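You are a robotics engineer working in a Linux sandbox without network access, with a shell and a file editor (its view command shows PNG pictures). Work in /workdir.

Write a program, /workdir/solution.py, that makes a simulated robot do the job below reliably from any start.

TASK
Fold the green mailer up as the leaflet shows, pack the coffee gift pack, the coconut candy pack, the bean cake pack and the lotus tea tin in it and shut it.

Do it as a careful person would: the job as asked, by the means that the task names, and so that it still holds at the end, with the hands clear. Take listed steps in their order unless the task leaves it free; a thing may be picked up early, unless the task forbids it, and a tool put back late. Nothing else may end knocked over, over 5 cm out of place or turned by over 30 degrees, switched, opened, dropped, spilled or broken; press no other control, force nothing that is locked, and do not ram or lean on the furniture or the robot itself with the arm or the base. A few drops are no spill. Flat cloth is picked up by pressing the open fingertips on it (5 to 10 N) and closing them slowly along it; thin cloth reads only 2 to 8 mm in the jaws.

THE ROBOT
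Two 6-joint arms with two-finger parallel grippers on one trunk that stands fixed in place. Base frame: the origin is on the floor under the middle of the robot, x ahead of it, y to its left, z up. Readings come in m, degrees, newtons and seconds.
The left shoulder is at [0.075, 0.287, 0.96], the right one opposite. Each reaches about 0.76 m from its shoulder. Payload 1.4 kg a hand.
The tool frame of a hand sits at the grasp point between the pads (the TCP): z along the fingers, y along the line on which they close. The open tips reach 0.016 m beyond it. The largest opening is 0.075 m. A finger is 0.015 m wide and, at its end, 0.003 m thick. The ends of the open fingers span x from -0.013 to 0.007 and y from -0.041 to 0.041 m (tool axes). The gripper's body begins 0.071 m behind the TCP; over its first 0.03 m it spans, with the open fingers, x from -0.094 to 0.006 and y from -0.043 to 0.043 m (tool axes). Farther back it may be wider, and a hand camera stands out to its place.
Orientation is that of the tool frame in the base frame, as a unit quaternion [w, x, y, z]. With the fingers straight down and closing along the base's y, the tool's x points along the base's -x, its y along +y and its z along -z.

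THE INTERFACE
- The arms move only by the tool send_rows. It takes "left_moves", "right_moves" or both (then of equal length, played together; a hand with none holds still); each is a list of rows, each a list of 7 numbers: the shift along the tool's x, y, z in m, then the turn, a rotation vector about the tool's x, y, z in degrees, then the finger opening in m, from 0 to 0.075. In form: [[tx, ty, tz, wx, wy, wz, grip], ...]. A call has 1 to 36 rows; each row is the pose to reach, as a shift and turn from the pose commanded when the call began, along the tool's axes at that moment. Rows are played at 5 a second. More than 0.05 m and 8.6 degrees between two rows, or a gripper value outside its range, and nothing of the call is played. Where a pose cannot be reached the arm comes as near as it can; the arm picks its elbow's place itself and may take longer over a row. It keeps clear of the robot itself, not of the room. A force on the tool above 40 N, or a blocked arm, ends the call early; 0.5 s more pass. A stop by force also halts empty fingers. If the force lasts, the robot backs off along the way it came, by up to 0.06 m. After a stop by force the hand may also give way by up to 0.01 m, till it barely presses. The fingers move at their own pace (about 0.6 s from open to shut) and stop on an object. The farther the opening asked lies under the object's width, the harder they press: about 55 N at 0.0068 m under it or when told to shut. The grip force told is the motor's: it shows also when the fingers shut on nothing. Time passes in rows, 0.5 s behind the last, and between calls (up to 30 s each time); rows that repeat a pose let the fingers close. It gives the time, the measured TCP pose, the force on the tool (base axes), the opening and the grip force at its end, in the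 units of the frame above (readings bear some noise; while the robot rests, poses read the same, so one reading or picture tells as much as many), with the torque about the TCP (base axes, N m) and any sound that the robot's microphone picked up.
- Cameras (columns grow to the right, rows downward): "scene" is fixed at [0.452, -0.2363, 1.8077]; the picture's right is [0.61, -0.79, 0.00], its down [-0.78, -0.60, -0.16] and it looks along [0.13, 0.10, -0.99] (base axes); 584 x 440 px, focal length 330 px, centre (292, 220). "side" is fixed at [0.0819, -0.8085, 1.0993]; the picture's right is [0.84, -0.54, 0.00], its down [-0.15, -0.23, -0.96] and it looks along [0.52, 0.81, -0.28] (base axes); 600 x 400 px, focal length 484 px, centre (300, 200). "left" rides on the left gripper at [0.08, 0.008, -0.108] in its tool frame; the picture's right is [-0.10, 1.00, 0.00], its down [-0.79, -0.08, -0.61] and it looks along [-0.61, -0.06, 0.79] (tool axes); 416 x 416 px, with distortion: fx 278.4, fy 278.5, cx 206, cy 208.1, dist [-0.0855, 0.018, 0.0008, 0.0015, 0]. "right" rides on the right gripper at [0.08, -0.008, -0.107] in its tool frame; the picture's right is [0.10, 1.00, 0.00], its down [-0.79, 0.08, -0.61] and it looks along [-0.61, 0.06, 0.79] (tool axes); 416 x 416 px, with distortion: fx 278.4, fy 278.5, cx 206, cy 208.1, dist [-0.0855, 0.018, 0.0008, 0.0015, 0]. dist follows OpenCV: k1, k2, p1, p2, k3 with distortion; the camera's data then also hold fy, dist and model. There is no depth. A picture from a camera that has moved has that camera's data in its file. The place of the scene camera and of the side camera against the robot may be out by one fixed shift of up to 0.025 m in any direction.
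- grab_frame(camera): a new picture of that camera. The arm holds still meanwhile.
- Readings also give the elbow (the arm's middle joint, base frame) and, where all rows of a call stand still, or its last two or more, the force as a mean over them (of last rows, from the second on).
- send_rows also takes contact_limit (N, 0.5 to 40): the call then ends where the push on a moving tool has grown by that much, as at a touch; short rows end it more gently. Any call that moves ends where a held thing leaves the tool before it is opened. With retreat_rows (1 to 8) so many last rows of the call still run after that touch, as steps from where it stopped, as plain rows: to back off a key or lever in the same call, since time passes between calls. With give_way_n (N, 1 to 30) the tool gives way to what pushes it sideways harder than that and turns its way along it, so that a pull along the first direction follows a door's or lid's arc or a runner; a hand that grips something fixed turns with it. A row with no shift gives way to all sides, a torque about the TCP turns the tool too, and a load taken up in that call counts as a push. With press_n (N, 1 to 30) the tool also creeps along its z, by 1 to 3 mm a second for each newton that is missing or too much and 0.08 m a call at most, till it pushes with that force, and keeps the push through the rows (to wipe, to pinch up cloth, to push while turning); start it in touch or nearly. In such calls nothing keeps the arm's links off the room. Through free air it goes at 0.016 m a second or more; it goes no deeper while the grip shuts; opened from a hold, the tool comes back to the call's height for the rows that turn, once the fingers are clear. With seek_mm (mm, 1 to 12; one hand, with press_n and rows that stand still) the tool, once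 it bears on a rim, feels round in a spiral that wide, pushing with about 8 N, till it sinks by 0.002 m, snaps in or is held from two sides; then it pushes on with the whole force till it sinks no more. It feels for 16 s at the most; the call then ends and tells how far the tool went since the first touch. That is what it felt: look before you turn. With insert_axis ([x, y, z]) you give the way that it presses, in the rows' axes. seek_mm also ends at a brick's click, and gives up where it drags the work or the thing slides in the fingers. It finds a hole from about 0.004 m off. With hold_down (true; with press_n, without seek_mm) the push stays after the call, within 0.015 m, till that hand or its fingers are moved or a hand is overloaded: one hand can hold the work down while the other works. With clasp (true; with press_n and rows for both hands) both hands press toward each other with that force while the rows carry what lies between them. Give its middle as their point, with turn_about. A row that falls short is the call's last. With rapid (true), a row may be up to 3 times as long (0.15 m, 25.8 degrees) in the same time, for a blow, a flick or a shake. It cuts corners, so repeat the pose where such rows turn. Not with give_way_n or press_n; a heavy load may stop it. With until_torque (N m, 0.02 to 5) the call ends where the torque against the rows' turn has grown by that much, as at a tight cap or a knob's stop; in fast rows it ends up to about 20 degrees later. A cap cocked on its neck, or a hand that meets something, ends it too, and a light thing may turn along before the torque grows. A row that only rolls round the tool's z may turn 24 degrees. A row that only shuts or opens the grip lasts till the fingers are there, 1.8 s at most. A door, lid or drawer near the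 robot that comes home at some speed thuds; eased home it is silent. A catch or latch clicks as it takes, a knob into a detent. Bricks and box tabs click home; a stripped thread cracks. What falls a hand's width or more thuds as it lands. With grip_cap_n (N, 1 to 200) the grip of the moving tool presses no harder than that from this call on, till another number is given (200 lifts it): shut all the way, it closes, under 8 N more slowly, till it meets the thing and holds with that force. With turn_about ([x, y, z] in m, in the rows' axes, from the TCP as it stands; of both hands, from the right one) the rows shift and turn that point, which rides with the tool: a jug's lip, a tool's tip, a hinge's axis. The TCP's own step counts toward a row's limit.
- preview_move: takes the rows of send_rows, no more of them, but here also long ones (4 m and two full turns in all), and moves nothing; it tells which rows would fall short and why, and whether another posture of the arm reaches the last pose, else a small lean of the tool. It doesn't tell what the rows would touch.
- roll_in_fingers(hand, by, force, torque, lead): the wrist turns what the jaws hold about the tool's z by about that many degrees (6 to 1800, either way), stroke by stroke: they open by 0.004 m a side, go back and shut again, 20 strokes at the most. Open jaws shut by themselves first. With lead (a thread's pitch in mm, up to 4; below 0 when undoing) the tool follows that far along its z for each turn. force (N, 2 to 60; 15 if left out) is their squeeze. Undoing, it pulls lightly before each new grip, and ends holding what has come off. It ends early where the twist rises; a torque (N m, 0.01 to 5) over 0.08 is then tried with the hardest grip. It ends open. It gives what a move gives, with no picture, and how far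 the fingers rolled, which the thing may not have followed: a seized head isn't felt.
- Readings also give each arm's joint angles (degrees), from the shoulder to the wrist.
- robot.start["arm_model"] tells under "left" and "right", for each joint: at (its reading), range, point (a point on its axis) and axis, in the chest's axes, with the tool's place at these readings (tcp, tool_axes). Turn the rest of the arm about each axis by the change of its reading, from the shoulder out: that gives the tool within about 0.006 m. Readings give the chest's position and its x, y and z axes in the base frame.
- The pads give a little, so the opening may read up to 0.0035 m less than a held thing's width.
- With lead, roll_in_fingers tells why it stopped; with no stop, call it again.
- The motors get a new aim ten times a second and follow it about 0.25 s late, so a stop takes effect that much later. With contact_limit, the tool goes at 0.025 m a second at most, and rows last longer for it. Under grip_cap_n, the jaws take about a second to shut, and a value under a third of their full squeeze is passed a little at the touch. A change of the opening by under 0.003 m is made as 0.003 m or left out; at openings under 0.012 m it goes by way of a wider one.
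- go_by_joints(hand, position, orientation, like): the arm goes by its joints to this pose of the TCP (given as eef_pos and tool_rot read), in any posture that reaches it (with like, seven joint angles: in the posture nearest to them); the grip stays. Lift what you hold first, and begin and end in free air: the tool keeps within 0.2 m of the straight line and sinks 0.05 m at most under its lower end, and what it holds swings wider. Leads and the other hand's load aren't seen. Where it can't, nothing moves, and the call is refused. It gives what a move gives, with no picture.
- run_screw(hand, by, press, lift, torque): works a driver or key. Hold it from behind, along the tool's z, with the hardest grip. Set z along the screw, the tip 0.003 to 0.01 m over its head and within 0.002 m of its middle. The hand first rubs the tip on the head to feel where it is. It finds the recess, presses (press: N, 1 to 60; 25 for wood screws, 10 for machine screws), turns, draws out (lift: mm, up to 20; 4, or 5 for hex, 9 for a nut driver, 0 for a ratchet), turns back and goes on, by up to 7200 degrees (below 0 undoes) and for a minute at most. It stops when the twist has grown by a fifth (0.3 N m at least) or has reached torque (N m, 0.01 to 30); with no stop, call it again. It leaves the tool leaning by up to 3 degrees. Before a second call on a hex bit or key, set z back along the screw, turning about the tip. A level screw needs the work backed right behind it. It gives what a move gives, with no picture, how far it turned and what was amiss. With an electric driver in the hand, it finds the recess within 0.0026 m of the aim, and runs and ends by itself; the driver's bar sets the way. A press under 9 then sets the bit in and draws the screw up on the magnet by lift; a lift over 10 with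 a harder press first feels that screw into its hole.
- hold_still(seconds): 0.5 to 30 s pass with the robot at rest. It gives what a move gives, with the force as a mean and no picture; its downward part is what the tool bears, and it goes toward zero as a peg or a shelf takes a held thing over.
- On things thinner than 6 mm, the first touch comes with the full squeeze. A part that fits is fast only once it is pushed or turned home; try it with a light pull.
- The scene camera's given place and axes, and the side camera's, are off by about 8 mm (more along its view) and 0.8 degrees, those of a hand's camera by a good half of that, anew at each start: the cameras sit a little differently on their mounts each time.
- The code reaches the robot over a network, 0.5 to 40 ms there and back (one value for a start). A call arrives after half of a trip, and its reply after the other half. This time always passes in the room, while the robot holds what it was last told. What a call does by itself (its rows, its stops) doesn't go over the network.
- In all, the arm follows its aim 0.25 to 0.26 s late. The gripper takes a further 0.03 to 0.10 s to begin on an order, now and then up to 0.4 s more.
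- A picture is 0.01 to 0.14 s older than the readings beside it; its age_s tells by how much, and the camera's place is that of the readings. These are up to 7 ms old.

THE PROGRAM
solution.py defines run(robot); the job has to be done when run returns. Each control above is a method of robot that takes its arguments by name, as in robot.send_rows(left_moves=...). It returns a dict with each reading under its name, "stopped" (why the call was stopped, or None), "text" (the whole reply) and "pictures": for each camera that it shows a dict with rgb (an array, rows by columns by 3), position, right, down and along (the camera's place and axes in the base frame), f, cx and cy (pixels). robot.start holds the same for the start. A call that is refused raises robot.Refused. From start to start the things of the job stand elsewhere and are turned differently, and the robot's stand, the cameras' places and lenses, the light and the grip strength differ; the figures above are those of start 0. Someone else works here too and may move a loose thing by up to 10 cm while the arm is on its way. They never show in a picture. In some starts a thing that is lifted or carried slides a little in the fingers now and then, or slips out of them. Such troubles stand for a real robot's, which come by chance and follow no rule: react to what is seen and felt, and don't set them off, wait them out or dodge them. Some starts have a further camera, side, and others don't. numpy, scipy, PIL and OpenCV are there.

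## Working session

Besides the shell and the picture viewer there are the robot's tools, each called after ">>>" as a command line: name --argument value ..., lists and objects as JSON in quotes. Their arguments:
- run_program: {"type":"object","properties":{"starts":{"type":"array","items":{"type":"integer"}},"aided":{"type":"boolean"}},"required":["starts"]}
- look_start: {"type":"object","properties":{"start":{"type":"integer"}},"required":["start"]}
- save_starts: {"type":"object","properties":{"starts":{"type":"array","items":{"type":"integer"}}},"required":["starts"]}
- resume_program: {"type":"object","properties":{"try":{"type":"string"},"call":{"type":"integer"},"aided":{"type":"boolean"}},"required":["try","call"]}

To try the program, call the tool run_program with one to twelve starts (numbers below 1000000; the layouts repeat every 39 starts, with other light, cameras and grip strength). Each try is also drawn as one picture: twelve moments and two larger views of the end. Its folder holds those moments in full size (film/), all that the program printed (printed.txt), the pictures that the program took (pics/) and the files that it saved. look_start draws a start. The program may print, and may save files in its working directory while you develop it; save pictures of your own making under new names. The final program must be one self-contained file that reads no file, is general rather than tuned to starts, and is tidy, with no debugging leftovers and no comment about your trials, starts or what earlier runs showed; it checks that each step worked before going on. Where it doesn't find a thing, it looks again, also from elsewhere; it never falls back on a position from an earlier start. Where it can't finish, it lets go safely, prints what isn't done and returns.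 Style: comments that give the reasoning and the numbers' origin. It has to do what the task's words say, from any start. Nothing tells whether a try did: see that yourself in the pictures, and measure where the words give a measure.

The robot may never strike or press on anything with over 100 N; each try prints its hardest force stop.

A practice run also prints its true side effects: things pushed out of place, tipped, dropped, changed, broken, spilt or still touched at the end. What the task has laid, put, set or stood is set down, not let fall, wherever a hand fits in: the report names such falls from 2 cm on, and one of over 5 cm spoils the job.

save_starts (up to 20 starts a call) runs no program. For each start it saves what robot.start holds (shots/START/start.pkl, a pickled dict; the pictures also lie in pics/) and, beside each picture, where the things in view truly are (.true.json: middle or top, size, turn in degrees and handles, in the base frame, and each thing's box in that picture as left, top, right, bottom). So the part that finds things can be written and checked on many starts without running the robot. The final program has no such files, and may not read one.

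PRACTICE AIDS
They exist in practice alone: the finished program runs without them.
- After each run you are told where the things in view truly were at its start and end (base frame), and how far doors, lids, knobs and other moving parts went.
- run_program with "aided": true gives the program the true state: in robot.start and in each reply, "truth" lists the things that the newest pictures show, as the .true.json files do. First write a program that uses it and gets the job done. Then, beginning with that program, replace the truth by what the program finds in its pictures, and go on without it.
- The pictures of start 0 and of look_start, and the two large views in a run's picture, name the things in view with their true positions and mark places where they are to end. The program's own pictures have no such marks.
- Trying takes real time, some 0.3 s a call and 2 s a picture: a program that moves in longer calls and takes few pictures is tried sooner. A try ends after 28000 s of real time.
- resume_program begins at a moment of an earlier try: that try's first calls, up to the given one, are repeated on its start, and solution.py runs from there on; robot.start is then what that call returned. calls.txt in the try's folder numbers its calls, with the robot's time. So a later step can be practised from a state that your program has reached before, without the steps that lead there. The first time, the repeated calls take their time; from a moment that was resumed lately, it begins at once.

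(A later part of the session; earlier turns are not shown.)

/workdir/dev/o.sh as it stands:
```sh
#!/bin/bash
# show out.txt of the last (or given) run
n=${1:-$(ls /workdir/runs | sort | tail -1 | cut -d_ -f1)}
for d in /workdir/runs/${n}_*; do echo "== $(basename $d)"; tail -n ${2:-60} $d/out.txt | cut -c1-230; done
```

>>> resume_program --try "040_start17" --call 60 --aided true

```text
start 17: the program ran to its end; ended at 162 s after 82 calls; force stops 0; side effects: none; picture: runs/041_start17/film.png
truly, at the start (base frame, m): green mailer middle [0.363, -0.196, 0.721], turned -57.0 degrees; coffee gift pack middle [0.345, 0.175, 0.731], turned -81.0 degrees; green mailer inside top [0.366, -0.194, 0.723], turned -57.0 degrees; coconut candy pack middle [0.327, -0.423, 0.729], turned -106.0 degrees; bean cake pack middle [0.475, 0.179, 0.729], turned -120.0 degrees; lotus tea tin middle [0.443, -0.467, 0.73], turned 9.0 degrees; green mailer left inner wall middle [0.255, -0.032, 0.721], turned to 0.0 degrees (shut 90.0, open 0.0); green mailer left wall top middle [0.272, -0.058, 0.721], turned to 0.0 degrees (shut 90.0, open 0.0); green mailer left outer wall middle [0.29, -0.086, 0.721], turned to -0.0 degrees (shut 90.0, open 0.0); green mailer left back ear middle [0.365, -0.046, 0.721], turned to 0.0 degrees (shut 90.0, open 0.0); green mailer right front ear middle [0.361, -0.347, 0.721], turned to -0.0 degrees (shut 90.0, open 0.0); green mailer front wall middle [0.292, -0.243, 0.721], turned to 0.0 degrees (shut 90.0, open 0.0); green mailer left front ear middle [0.224, -0.138, 0.721], turned to -0.0 degrees (shut 90.0, open 0.0); green mailer right outer wall middle [0.436, -0.307, 0.721], turned to -0.0 degrees (shut 90.0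, open 0.0); green mailer left lid wing middle [0.443, -0.008, 0.721], turned to 0.0 degrees (shut 90.0, open 0.0); green mailer right wall top middle [0.453, -0.334, 0.721], turned to 0.0 degrees (shut 90.0, open 0.0)
truly, at the end (base frame, m): green mailer middle [0.399, -0.162, 0.721], turned -79.0 degrees; coffee gift pack middle [0.345, 0.175, 0.731], turned -81.0 degrees; green mailer inside top [0.403, -0.161, 0.723], turned -79.0 degrees; coconut candy pack middle [0.327, -0.423, 0.729], turned -106.0 degrees; bean cake pack middle [0.475, 0.179, 0.729], turned -120.0 degrees; lotus tea tin middle [0.443, -0.467, 0.73], turned 9.0 degrees; green mailer front wall middle [0.315, -0.178, 0.722], turned to 0.1 degrees (shut 90.0, open 0.0); green mailer right front ear middle [0.34, -0.3, 0.722], turned to 0.4 degrees (shut 90.0, open 0.0); green mailer right outer wall middle [0.424, -0.292, 0.722], turned to 0.2 degrees (shut 90.0, open 0.0); green mailer left front ear middle [0.293, -0.055, 0.722], turned to 1.3 degrees (shut 90.0, open 0.0); green mailer back wall middle [0.471, -0.148, 0.745], turned to 55.3 degrees (shut 90.0, open 0.0); green mailer right wall top middle [0.43, -0.324, 0.722], turned to -0.1 degrees (shut 90.0, open 0.0); green mailer left outer wall middle [0.374, -0.032, 0.722], turned to 0.5 degrees (shut 90.0, open 0.0); green mailer right back ear middle [0.493, -0.271, 0.744], turned to -0.3 degrees (shut 90.0, open 0.0); green mailer right inner wall middle [0.436, -0.355, 0.722], turned to -0.1 degrees (shut 90.0, open 0.0); green mailer lid middle [0.518, -0.139, 0.814], turned to -0.9 degrees (shut 90.0, open 0.0)
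truly, parts that move: green mailer left inner wall turns from 90 (shut) to 0 (open) degrees: 0 at the start, 0 to 0.3 on the way, 0.3 at the end; green mailer left wall top turns from 90 (shut) to 0 (open) degrees: 0 at the start, 0 to 1.7 on the way, 1.1 at the end; green mailer left outer wall turns from 90 (shut) to 0 (open) degrees: -0 at the start, -0 to 2.1 on the way, 0.5 at the end; green mailer left back ear turns from 90 (shut) to 0 (open) degrees: 0 at the start, 0 to 1.4 on the way, 1.3 at the end; green mailer right front ear turns from 90 (shut) to 0 (open) degrees: -0 at the start, -0 to 0.4 on the way, 0.4 at the end; green mailer front wall turns from 90 (shut) to 0 (open) degrees: 0 at the start, 0 to 0.3 on the way, 0.1 at the end; green mailer left front ear turns from 90 (shut) to 0 (open) degrees: -0 at the start, -0 to 1.4 on the way, 1.3 at the end; green mailer right outer wall turns from 90 (shut) to 0 (open) degrees: -0 at the start, -0 to 0.2 on the way, 0.2 at the end
```

```bash
cd /workdir && dev/o.sh
```

```text
== 041_start17
 65  102s pinched | l[ 62  79 109] | lw=3 lid=5 back=86 box(393 -139 0 y0 t0) | est(388 -138 y1.6)
 67  103s 105 gap 2.3 | l[ 32  78 108] | lid=6 back=99 box(388 -141 0 y2 t0) | est(388 -138 y1.6)
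 69  104s 120 gap 2.3 | l[ 1 74 98] | lw=-3 lid=6 back=113 box(385 -147 0 y4 t0) | est(388 -138 y1.6)
 71  106s 135 gap 2.3 | l[-27  68  85] | lw=-4 lid=6 back=129 box(384 -151 2 y6 t1) | est(388 -138 y1.6)
 72  106s over | l[-27  68  85] | lw=-4 lid=6 back=129 box(384 -151 2 y6 t1) | est(388 -138 y1.6)
checkpoint over call 72
 75  110s eased | l[ 96  76 107] | lw=3 lbe=1 back=59 lo=1 lt=1 lfe=1 box(397 -162 0 y10 t0) | est(388 -138 y1.6)
checkpoint eased call 75
 79  117s tip 60 | l[115  75 106] r[-129  -25   13] | lw=3 lbe=1 lfe=1 back=55 lo=1 lt=1 box(397 -162 0 y10 t0) | est(388 -138 y1.6)
 82  119s tip 50 | l[130  74  93] r[-129  -25   13] | lw=3 lbe=1 lfe=1 back=49 lo=1 lt=1 box(397 -162 3 y10 t3) | est(388 -138 y1.6)
 85  120s tip 40 | l[144  74  78] r[-129  -25   13] | lw=3 lid=-1 lbe=1 lfe=1 back=40 lt=1 box(398 -162 3 y10 t3) | est(388 -138 y1.6)
 88  122s tip 30 | l[153  74  61] r[-129  -25   14] | lw=3 lbe=1 lid=-2 lfe=1 back=32 lt=1 box(398 -162 3 y10 t3) | est(388 -138 y1.6)
 91  123s prop | l[153  74  61] r[-111  -25    5] | lw=3 lbe=1 lid=-2 lfe=1 back=32 box(400 -162 3 y10 t3) | est(388 -138 y1.6)
 94  127s landed | l[81 77 96] r[-111  -25    6] | lw=3 lbe=1 lid=-1 lfe=1 back=55 lt=1 box(399 -162 0 y10 t0) | est(388 -138 y1.6)
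 97  129s left | l[ 74 155  93] r[-111  -25    6] | lw=3 lbe=1 lfe=1 lt=1 lid=-1 box(399 -162 0 y11 t0) | est(388 -138 y1.6)
101  137s held | l[ 1 11  8] r[-110  -25    6] | back=55 lbe=1 lfe=1 lt=1 lid=-1 lw=3 box(399 -162 0 y11 t0) | est(388 -138 y1.6)
checkpoint held call 101
104  138s up 40 | l[ 1 12  8] r[-63 -32  30] | back=55 lbe=1 lfe=1 lt=1 lid=-1 box(399 -162 0 y11 t0) | est(388 -138 y1.6)
107  139s up 55 | l[ 1 12  8] r[-56 -42  35] | back=55 lbe=1 lfe=1 lt=1 lid=-1 box(399 -162 0 y11 t0) | est(388 -138 y1.6)
110  141s up 75 | l[ 1 12  8] r[-45 -58  34] | back=55 lbe=1 lfe=1 lt=1 box(399 -162 0 y11 t0) | est(388 -138 y1.6)
checkpoint up_75 call 110
114  148s alone | r[-45 -57  34] | back=55 lfe=1 lid=-1 box(399 -162 0 y11 t0) | est(388 -138 y1.6)
117  149s over 95 | r[-36 -62  34] | back=55 lid=-1 lfe=1 box(399 -162 0 y11 t0) | est(388 -138 y1.6)
120  151s over 115 | r[-31 -64  29] | back=55 lid=-1 lfe=1 box(399 -162 0 y11 t0) | est(388 -138 y1.6)
123  152s over 135 | r[-35 -65  24] | back=55 lid=-1 lfe=1 box(399 -162 0 y11 t0) | est(388 -138 y1.6)
126  154s press 140 4 | r[ -8 -61  23] | back=55 lid=-1 box(399 -162 0 y11 t0) | est(388 -138 y1.6)
129  155s press 145 7 | r[ -3 -65  14] | back=55 lid=-1 box(399 -162 0 y11 t0) | est(388 -138 y1.6)
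132  156s press 150 10 | r[ -2 -65  13] | back=55 lid=-1 box(399 -162 0 y11 t0) | est(388 -138 y1.6)
135  157s press 155 13 | r[ -2 -65  12] | back=55 lid=-1 box(399 -162 0 y11 t0) | est(388 -138 y1.6)
138  158s press 160 16 | r[ -3 -65  11] | back=55 lid=-1 box(399 -162 0 y11 t0) | est(388 -138 y1.6)
142  162s front | r[-95 -50  74] | lfe=1 back=55 lid=-1 box(399 -162 0 y11 t0) | est(388 -138 y1.6)
checkpoint front call 142
end: calls 142 pics 48 clock 162.2 real 99
```

```bash
cd /workdir && ls && wc -l src/*.py dev/*.py
```

```text
dev
pics
runs
shots
solution.py
src
start0
v
   167 src/a_geo.py
    69 src/b_box.py
   268 src/c_body.py
   181 src/d_see.py
   135 src/e_cal.py
   232 src/f_fold.py
     7 dev/build.py
    18 dev/c1.py
    68 dev/c2.py
     9 dev/c3.py
     7 dev/c4.py
    31 dev/c5.py
    27 dev/colfit.py
    36 dev/colfit2.py
    10 dev/d1.py
    10 dev/d2.py
    53 dev/des.py
    53 dev/dry.py
    22 dev/e1.py
    26 dev/e10.py
    30 dev/e2.py
    15 dev/e3.py
    10 dev/e4.py
    17 dev/e5.py
    40 dev/e6.py
    44 dev/e7.py
    38 dev/e8.py
    21 dev/e9.py
    20 dev/fake.py
    76 dev/flat.py
    19 dev/g1.py
    91 dev/harness.py
    34 dev/kcal.py
     3 dev/ld.py
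   173 dev/lib0.py
    10 dev/mk.py
    14 dev/mont.py
    49 dev/rect.py
     8 dev/showavg.py
    16 dev/stiff.py
    11 dev/t1.py
    15 dev/tips.py
    12 dev/ws.py
    25 dev/x1.py
    15 dev/x2.py
    17 dev/x3.py
     6 dev/x4.py
    35 dev/x5.py
  2293 total
```

```bash
cd /workdir && cat src/a_geo.py src/b_box.py src/c_body.py
```

```text
import math

import cv2
import numpy as np
from scipy.ndimage import map_coordinates
from scipy.optimize import least_squares

# Lengths are in mm and forces in N throughout; only the robot's calls use metres.
TABLE = 720.0
UP = np.array([0.0, 0.0, 1.0])


class Failed(Exception):
    """A step could not be done; the text says what is missing."""


# ---------------------------------------------------------------- geometry

def turn(vector):
    """Rotation matrix of a rotation vector in radians."""
    return cv2.Rodrigues(np.asarray(vector, float))[0]


def turn_vector(R):
    angle = math.acos(min(1.0, max(-1.0, (np.trace(R) - 1) / 2)))
    if angle > 3.0:
        return cv2.Rodrigues(np.ascontiguousarray(R))[0].ravel()
    axis = np.array([R[2, 1] - R[1, 2], R[0, 2] - R[2, 0], R[1, 0] - R[0, 1]])
    return axis * (0.5 if angle < 1e-4 else angle / (2 * math.sin(angle)))


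def sin(degrees):
    return math.sin(math.radians(degrees))


def cos(degrees):
    return math.cos(math.radians(degrees))


def rot_x(degrees):
    c, s = cos(degrees), sin(degrees)
    return np.array([[1, 0, 0], [0, c, -s], [0, s, c]])


def rot_y(degrees):
    c, s = cos(degrees), sin(degrees)
    return np.array([[c, 0, s], [0, 1, 0], [-s, 0, c]])


def rot_z(degrees):
    c, s = cos(degrees), sin(degrees)
    return np.array([[c, -s, 0], [s, c, 0], [0, 0, 1]])


def pose(p=(0, 0, 0), R=np.eye(3)):
    T = np.eye(4)
    T[:3, :3], T[:3, 3] = R, p
    return T


def nudge(six):
    """Pose of a small shift (first three) and turn (last three, radians)."""
    return pose(six[:3], turn(six[3:]))


def inverse(T):
    return pose(-T[:3, :3].T @ T[:3, 3], T[:3, :3].T)


def apply(T, points):
    return np.asarray(points, float) @ T[:3, :3].T + T[:3, 3]


def on_table(x, y, yaw):
    return pose((x, y, TABLE), rot_z(yaw))


def yaw_of(T):
    return math.degrees(math.atan2(T[1, 0], T[0, 0]))


def unit(v):
    v = np.asarray(v, float)
    return v / (np.linalg.norm(v, axis=-1, keepdims=True) + 1e-12)


def from_quaternion(q):
    w, x, y, z = unit(q)
    return np.array([[1 - 2 * (y * y + z * z), 2 * (x * y - w * z), 2 * (x * z + w * y)],
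                     [2 * (x * y + w * z), 1 - 2 * (x * x + z * z), 2 * (y * z - w * x)],
                     [2 * (x * z - w * y), 2 * (y * z + w * x), 1 - 2 * (x * x + y * y)]])


def to_quaternion(R):
    vector = turn_vector(R)
    half = np.linalg.norm(vector) / 2
    return [math.cos(half), *map(float, math.sin(half) * unit(vector))]


def lean(toward, tilt, yaw):
    """A hand's orientation: turned by yaw about the vertical (0: camera on the near side,
    jaws closing along y), then the fingertips swung by tilt toward the azimuth given."""
    return rot_z(toward) @ rot_y(-tilt) @ rot_z(yaw - toward) @ rot_y(180)


# ---------------------------------------------------------------- the arms
# Both arms are the same chain (figures from robot.start["arm_model"]): a vertical axis, three
# parallel ones, a wrist that swings sideways, and a roll. Angles here are in radians and have
# the same sense for both arms.

SIGN = {'left': 1, 'right': -1}
SHOULDER_Z, SHOULDER_OUT, UPPER_ARM, FOREARM, WRIST = 960.0, 20.0, 264.0, 252.3, 74.0
ELBOW_BEND = math.radians(13.75)
WRIST_TO_TCP = np.array([44.0, 0.0, 166.0])
LIMITS = np.radians([[-145, 145], [-88, 118], [2, 175], [-88, 88], [-88, 88], [-118, 118]])


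def chain(side, q):
    """The tool's pose, and each joint's axis and a point on it."""
    out = np.array([math.cos(q[0]), math.sin(q[0]), 0.0])
    across = np.array([-out[1], out[0], 0.0])
    points = [np.array([60.0, 300.0 * SIGN[side], SHOULDER_Z])]
    pitch = q[1] + q[2] + q[3]
    for length, slope in ((SHOULDER_OUT, math.pi / 2), (UPPER_ARM, q[1]),
                          (FOREARM, q[1] + q[2] - ELBOW_BEND), (WRIST, pitch)):
        points.append(points[-1] + length * (math.sin(slope) * out + math.cos(slope) * UP))
    wrist = rot_z(math.degrees(q[0])) @ rot_y(math.degrees(pitch))
    R = wrist @ rot_x(math.degrees(q[4])) @ rot_z(math.degrees(q[5]))
    axes = np.array([UP, across, across, across, wrist[:, 0], R[:, 2]])
    return pose(points[-1] + R @ WRIST_TO_TCP, R), axes, np.array(points + points[-1:])


def forward(side, q):
    return chain(side, q)[0]


def solve(side, T):
    """Joint angles for a pose, and the room left to the nearest limit in degrees (< 0: none)."""
    R = T[:3, :3]
    x, y, z = T[:3, 3] - R @ WRIST_TO_TCP - (60.0, 300.0 * SIGN[side], SHOULDER_Z)
    azimuth = math.atan2(y, x)
    local = rot_z(-math.degrees(azimuth)) @ R
    pitch = math.atan2(local[0, 2], local[2, 2]) % (2 * math.pi)
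    swing = -math.asin(min(1.0, max(-1.0, local[1, 2])))
    roll = math.atan2(local[1, 0], local[1, 1])
    out = math.hypot(x, y) - SHOULDER_OUT - WRIST * math.sin(pitch)
    high = z - WRIST * math.cos(pitch)
    c = (out * out + high * high - UPPER_ARM ** 2 - FOREARM ** 2) / (2 * UPPER_ARM * FOREARM)
    bend = math.acos(min(1.0, max(-1.0, c)))
    shoulder = math.atan2(out, high) - math.atan2(FOREARM * math.sin(bend),
                                                  UPPER_ARM + FOREARM * math.cos(bend))
    elbow = bend + ELBOW_BEND
    q = np.array([azimuth, shoulder, elbow, pitch - shoulder - elbow, swing, roll])
    room = min((q - LIMITS[:, 0]).min(), (LIMITS[:, 1] - q).min(), 2 * (0.96 - c))
    return q, math.degrees(room)


def torques(side, q, point, force):
    """The joints' torques in N m from the arm's weight, and those that push with this force."""
    T, axes, joints = chain(side, q)
    weight = np.zeros(6)
    for mass, centre, carriers in ((1.2, (joints[1] + joints[2]) / 2, 2), (1.0, (joints[2] + joints[3]) / 2, 3),
                                   (0.45, joints[4], 4), (1.1, apply(T, (-41, 0, -111)), 5)):
        arms = centre - joints[:carriers]
        weight[:carriers] -= 9.81 * mass * (axes[:carriers, 0] * arms[:, 1] - axes[:carriers, 1] * arms[:, 0])
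    return weight / 1000, (axes * np.cross(apply(T, point) - joints, force)).sum(1) / 1000


# ---------------------------------------------------------------- the mailer
# Mailer frame: origin on the table under the middle of the floor, x toward the lid, y to the
# left. The outline and creases were measured on rectified pictures of the flat blank. A crease's
# angle is 0 when flat and 90 in the finished box.

CARD = 2.6
WALL_X, EAR_Y, SIDE_Y, LID_X, TUCK_X, WING_Y = 56.5, 100.0, 103.3, 114.1, 224.0, 92.4
TOP_Y, INNER_Y, RIM_Y = 161.3, 168.1, 222.6


def both_halves(half):
    return half + [(x, -y) for x, y in half[::-1] if y]


def make_panels():
    """name: (parent, point on the crease, its axis, outline on the flat blank), parents first."""
    panels = {
        'floor': (None, None, None, both_halves([(-WALL_X, SIDE_Y), (WALL_X, SIDE_Y)])),
        'front': ('floor', (-WALL_X, 0), (0, 1), both_halves([(-LID_X, EAR_Y), (-WALL_X, EAR_Y)])),
        'back': ('floor', (WALL_X, 0), (0, -1), both_halves([(WALL_X, EAR_Y), (LID_X, EAR_Y)])),
        'lid': ('back', (LID_X, 0), (0, -1), both_halves([(LID_X, WING_Y), (TUCK_X, WING_Y)])),
        'tuck': ('lid', (TUCK_X, 0), (0, -1), both_halves(
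            [(TUCK_X, 86.7), (255, 86.7), (265.3, 84), (272.6, 76.7), (275.3, 66.5)]))}
    ear = [(59.5, EAR_Y), (59.5, 148), (62, 150.8), (96.5, 150.8), (109.7, 126), (112, EAR_Y)]
    wing = [(116.5, WING_Y), (117.6, 101.3), (126.6, 114.4), (139.8, 126.3), (160, 140), (200, 140),
            (216.5, WING_Y)]
    for side, s in SIGN.items():
        for name, parent, crease, outline in (
                ('front ear', 'front', EAR_Y, [(-x, y) for x, y in ear]),
                ('back ear', 'back', EAR_Y, ear),
                ('wing', 'lid', WING_Y, wing),
                ('outer', 'floor', SIDE_Y, [(-57.3, SIDE_Y), (-57.3, TOP_Y), (57.3, TOP_Y), (57.3, SIDE_Y)]),
                ('top', side + ' outer', TOP_Y, [(-53.3, TOP_Y), (-53.3, INNER_Y), (53.3, INNER_Y), (53.3, TOP_Y)]),
                ('inner', side + ' top', INNER_Y, [(-53, INNER_Y), (-49.8, RIM_Y), (49.8, RIM_Y), (53, INNER_Y)])):
            panels[f'{side} {name}'] = (parent, (0, s * crease), (s, 0), [(x, s * y) for x, y in outline])
    return panels


PANELS = make_panels()
PANEL_LOW = np.array([np.min(p[3], 0) for p in PANELS.values()])
PANEL_HIGH = np.array([np.max(p[3], 0) for p in PANELS.values()])


class Mailer:
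    """Where the mailer lies and how far each crease is folded, as far as is known."""

    def __init__(self, place, folds=None):
        self.place = place
        self.folds = dict.fromkeys(list(PANELS)[1:], 0.0)
        self.folds.update(folds or {})

    def frames(self):
        """For each panel, the pose that takes a point of the flat blank to where it now is."""
        frames = {'floor': self.place}
        for name, fold in self.folds.items():
            parent, point, axis, _ = PANELS[name]
            R = turn(np.array([*axis, 0.0]) * math.radians(fold))
            pivot = np.array([*point, CARD / 2])
            frames[name] = frames[parent] @ pose(pivot - R @ pivot, R)
        return frames


def panel_gaps(frames, points):
    """Distances from points to the rectangles round the panels (frames stacked in PANELS' order)."""
    local = np.einsum('kpi,kij->kpj', points[None] - frames[:, None, :3, 3], frames[:, :3, :3])
    flat = local[..., :2] - np.clip(local[..., :2], PANEL_LOW[:, None], PANEL_HIGH[:, None])
    return np.sqrt((flat ** 2).sum(-1) + (local[..., 2] - CARD / 2) ** 2) - CARD / 2


# ---------------------------------------------------------------- moving

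# Stiffness of the joints in N m / rad, found by pressing on the table. A push is made by
# commanding each joint beyond its place by torque / stiffness.
STIFFNESS = np.array([80.0, 80.0, 80.0, 10.0, 10.0, 10.0])
# An arm counts as blocked when it trails its command by some 100 mm, which limits a push.
MOST_GIVE = 80.0
# Each joint rests this far short of its command (friction; for the first also play in the gear).
LAG = np.radians([0.25, 0.38, 0.27, 0.24, 0.25, 0.22])
PLAY = np.radians([0.13, 0, 0, 0, 0, 0])
# How far the links give under load unseen by the motors, per N m; fitted to hand-camera pictures.
FLEX = np.radians([0.0, 0.05, 0.08, 0.4, 1.0, 0.0])
# The same fit puts the shoulders this far off their nominal place (mm, then radians).
USUAL_SEAT = np.array([3.0, 1.0, -3.0, 0.0, -0.0213, 0.0])
TIP = np.array([0.0, 0.0, 16.0])
OPEN = 75.0
# Balls (x, y, z, radius in the tool frame) that cover the hand; a finger's y counts from its pad.
FINGER_BALLS = np.array([[0, 1, 11, 6], [-3, 2, 0, 8], [-3, 3, -13, 9], [-19, 3, -14, 10], [-7, 7, -32, 13],
                         [-35, 7, -34, 14], [-58, 10, -52, 16], [-10, 10, -52, 16]], float)
HAND_BALLS = np.array([[x, y, -80, 27] for x in (-16, -44, -72) for y in (-22, 22)]
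                      + [[-44, 0, -120, 35], [-44, 0, -166, 35], [88, 0, -122, 20], [50, 0, -125, 14],
                         [15, 0, -125, 14]], float)
# The robot's own deck, seen in the scene camera: it reaches out to here and is this high.
DECK_X, DECK_Z = 170.0, 900.0


def ball_gap(a, b):
    return (np.linalg.norm(a[:, None, :3] - b[None, :, :3], axis=2) - a[:, None, 3] - b[None, :, 3]).min()


class Aim:
    """A wish for one hand: its point `tip` at p, turned to R, pushing with `force`."""

    def __init__(self, p, R, gap, force=(0, 0, 0), tip=TIP):
        self.p, self.R, self.gap = np.array(p, float), R, float(gap)
        self.force, self.tip = np.array(force, float), np.array(tip, float)

    def tool(self):
        return pose(self.p - self.R @ self.tip, self.R)

    def but(self, shift=(0, 0, 0), **changes):
        new = Aim(self.p + shift, self.R, self.gap, self.force, self.tip)
        for name, value in changes.items():
            setattr(new, name, value if name == 'gap' else np.array(value, float))
        return new

    def toward(self, other, t):
        start = apply(self.tool(), other.tip)
        return Aim(start + t * (other.p - start), self.R @ turn(t * turn_vector(self.R.T @ other.R)),
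                   self.gap + t * (other.gap - self.gap), self.force + t * (other.force - self.force), other.tip)


def seat_pose(seat):
    return pose(SHOULDER_Z * UP) @ nudge(seat) @ pose(-SHOULDER_Z * UP)


class Arm:
    """One arm's readings, its last command, and what is known of its errors."""

    def __init__(self, side, reply):
        self.side = side
        self.seat = seat_pose(USUAL_SEAT)
        self.offsets = np.zeros(6)      # true joint angles less the read ones
        self.mount = np.eye(4)          # how the hand's camera sits off its given place
        self.heading = np.zeros(6)      # the way each joint last turned, -1 to 1
        self.note(reply)
        self.gap_command = min(OPEN, self.gap)
        self.aim = Aim((0, 0, 0), np.eye(3), 0)
        self.lose_track()

    def note(self, reply):
        self.read = pose(np.array(reply[self.side + '_eef_pos']) * 1000,
                         from_quaternion(reply[self.side + '_tool_rot']))
        self.q_read = solve(self.side, self.read)[0]
        self.gap = reply[self.side + '_finger_gap'] * 1000

    def lose_track(self):
        """After a call was cut short, the robot's command is only known to be near the reading."""
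        self.command, self.q_motor, self.exact = self.read, self.q_read, False
        self.aim = self.here(self.aim.tip)

    def loaded_joints(self):
        """The read joint angles with the links' give added, but not yet the offsets."""
        weight = torques(self.side, self.q_read, TIP, np.zeros(3))[0]
        return self.q_read + FLEX * (weight - STIFFNESS * (self.q_motor - self.q_read)) - PLAY * self.heading

    def joints(self):
        return self.loaded_joints() + self.offsets

    def tool(self):
        return self.seat @ forward(self.side, self.joints())

    def here(self, tip=TIP):
        T = self.tool()
        return Aim(apply(T, tip), T[:3, :3], self.gap_command, tip=tip)

    def solve(self, aim):
        """True joint angles for an aim, the motors' angles that bring it about, and the room left."""
        q, room = solve(self.side, inverse(self.seat) @ aim.tool())
        weight, push = torques(self.side, q, aim.tip, aim.force)
        give = np.linalg.norm((forward(self.side, q + push / STIFFNESS) - forward(self.side, q))[:3, 3])
        push = push * MOST_GIVE / max(give, MOST_GIVE)
        motor = q - self.offsets - FLEX * (weight - push) + push / STIFFNESS
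        return q, motor, min(room + 3, solve(self.side, forward(self.side, motor))[1])

    def balls(self, q=None, gap=None):
        """Balls that cover the arm from the elbow on."""
        T, axes, joints = chain(self.side, self.joints() if q is None else q)
        finger = FINGER_BALLS + (0, (self.gap if gap is None else gap) / 2, 0, 0)
        hand = np.vstack([finger, finger * (1, -1, 1, 1), HAND_BALLS])
        hand[:, :3] = apply(T, hand[:, :3])
        forearm = [[*(joints[3] + t * (joints[2] - joints[3])), 38] for t in (0, 0.25, 0.5, 0.75, 1)]
        balls = np.vstack([hand, forearm, [*(joints[4] - 55 * axes[4]), 35]])
        balls[:, :3] = apply(self.seat, balls[:, :3])
        return balls

    def track(self, motors, gaps):
        """Rows through these motor angles: split to a row's limits, and ahead by the joints' lag."""
        rows = []
        for motor, gap in zip(motors, gaps):
            start = self.q_motor
            step = inverse(forward(self.side, start)) @ forward(self.side, motor)
            parts = math.ceil(max(np.linalg.norm(step[:3, 3]) / 38, np.linalg.norm(turn_vector(step[:3, :3])) / 0.11,
                                  1e-6))
            self.heading = np.clip(self.heading + (motor - start) / 0.003, -1, 1)
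            rows += [(forward(self.side, start + (motor - start) * (i + 1) / parts + LAG * self.heading), gap)
                     for i in range(parts)]
            self.q_motor = motor
        return rows


class Body:
    """Both arms: turns aims into rows and keeps track of what was commanded."""

    def __init__(self, robot):
        self.robot = robot
        self.arms = {side: Arm(side, robot.start) for side in SIGN}
        self.mailer = None
        self.reply = robot.start
        self.scene_mount = np.eye(4)
        self.casts = dict.fromkeys(('scene', 'left', 'right'), (0.0, 0.0, 0.0))

    def look(self, camera):
        data = self.robot.grab_frame(camera=camera)['pictures'][camera]
        if camera == 'scene':
            return Picture(data, given_camera(data) @ self.scene_mount, self.casts[camera], (0.5, 0.02))
        arm = self.arms[camera]
        place = arm.tool() @ inverse(arm.read) @ given_camera(data) @ arm.mount
        return Picture(data, place, self.casts[camera], (1.0, 0.25))

    def other(self, side):
        return self.arms['left' if side == 'right' else 'right']

    def note(self, reply):
        self.reply = reply
        for arm in self.arms.values():
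            arm.note(reply)

    def play(self, tracks, **options):
        """Plays lists of (pose, gap) commands, one list a hand. False if they were cut short."""
        count = max(map(len, tracks.values()))
        tracks = {side: track + track[-1:] * (count - len(track)) for side, track in tracks.items()}
        for first in range(0, count, 36):
            moves = {}
            for side, track in tracks.items():
                back = inverse(self.arms[side].command)
                moves[side + '_moves'] = [
                    [*map(float, (back @ T)[:3, 3] / 1000), *map(float, np.degrees(turn_vector((back @ T)[:3, :3]))),
                     min(max(gap, 0.0), OPEN) / 1000] for T, gap in track[first:first + 36]]
            self.note(self.robot.send_rows(**moves, **options))
            short = any('out of reach' in key for key in self.reply)
            for side, track in tracks.items():
                arm = self.arms[side]
                arm.command, arm.gap_command = track[first:first + 36][-1]
                if short or self.reply['stopped']:
                    arm.lose_track()
            if short or self.reply['stopped']:
                return False
        return True

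    def move(self, step=20.0, swing=7.0, rest=0, options=None, **ways):
        """Moves the hands in straight lines through their aims, by `step` mm or `swing` degrees a row."""
        plans = {}
        for side, way in ways.items():
            arm, aims = self.arms[side], []
            for goal in way:
                start = aims[-1] if aims else arm.aim
                count = math.ceil(max(np.linalg.norm(goal.p - apply(start.tool(), goal.tip)) / step,
                                      math.degrees(np.linalg.norm(turn_vector(start.R.T @ goal.R))) / swing,
                                      np.linalg.norm(goal.force - start.force) / 8, 1e-6) - 1e-7)
                aims += [start.toward(goal, (i + 1) / count) for i in range(count)]
            _, motors, rooms = zip(*map(arm.solve, aims))
            if min(rooms) < 0:
                raise Failed(f'the {side} hand cannot reach where it is needed')
            plans[side] = motors, aims
        return self.follow(plans, rest, options or {})

    def follow(self, plans, rest, options):
        tracks = {}
        for side, (motors, aims) in plans.items():
            rows = self.arms[side].track(motors, [aim.gap for aim in aims])
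            tracks[side] = rows + rows[-1:] * rest
            self.arms[side].aim = aims[-1]
        return self.play(tracks, **options)

    def clearance(self, side, q, gap, frames, others):
        """How far an arm at these true joint angles stays from everything it should not touch."""
        mine = self.arms[side].balls(q, gap)
        centres, radii = mine[:, :3], mine[:, 3]
        deck = np.hypot(np.maximum(centres[:, 0] - DECK_X, 0), np.maximum(centres[:, 2] - DECK_Z, 0))
        gaps = [(centres[:, 2] - radii).min() - TABLE - 10, (deck - radii).min(), ball_gap(mine, others) - 15]
        if frames is not None:
            gaps.append((panel_gaps(frames, centres) - radii).min())
        return min(gaps)

    def route(self, side, goal, gap):
        """True joint angles that lead to the goal through free air, by way of random higher
        postures if the direct way is barred. Near both ends only their own clearance is asked."""
        start = self.arms[side].joints()
        frames = self.mailer and np.array(list(self.mailer.frames().values()))
        others = self.other(side).balls()
        ends = [(q, self.clearance(side, q, gap, frames, others)) for q in (start, goal)]

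        def free(a, b):
            for t in np.linspace(0, 1, 2 + int(np.abs(b - a).max() / 0.04))[1:]:
                q = a + t * (b - a)
                wanted = min([25.0] + [room - 2 + 25 * np.abs(q - end).max() for end, room in ends])
                if self.clearance(side, q, gap, frames, others) < wanted:
                    return False
            return True

        if free(start, goal):
            return []
        random = np.random.default_rng(0)
        for attempt in range(400):
            spread = 0.1 + attempt / 400
            stops = []
            for t in ((0.5,), (0.1, 0.9))[attempt % 2]:
                lift = random.uniform(0, spread)
                q = start + (t + random.normal(0, 0.15)) * (goal - start) + random.normal(0, spread / 3, 6)
                stops.append(np.clip(q + lift * np.array([0, -1, 0, 1, 0, 0]), LIMITS[:, 0] + 0.1, LIMITS[:, 1] - 0.1))
            if all(free(a, b) for a, b in zip([start] + stops, stops + [goal])):
                return stops
        raise Failed(f'the {side} hand finds no free way')

    def travel(self, rest=0, **goals):
        """Takes hands through free air to their aims, by the joints."""
        plans = {}
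        for side, aim in goals.items():
            arm = self.arms[side]
            q, motor, room = arm.solve(aim)
            if room < 0:
                raise Failed(f'the {side} hand cannot reach where it is needed')
            stops = [arm.q_motor] + [stop + motor - q for stop in self.route(side, q, aim.gap)] + [motor]
            motors = [a + t * (b - a) for a, b in zip(stops, stops[1:])
                      for t in np.linspace(0, 1, 2 + int(np.abs(b - a).max() / 0.35))[1:]]
            plans[side] = motors, [aim] * len(motors)
        if not self.follow(plans, rest, {}):
            return False
        for side in goals:
            arm = self.arms[side]
            if not arm.exact:   # rows are relative; only this call takes a pose as it is
                self.note(self.robot.go_by_joints(hand=side, position=list(map(float, arm.command[:3, 3] / 1000)),
                                                  orientation=to_quaternion(arm.command[:3, :3])))
                arm.exact = True
        return True
```

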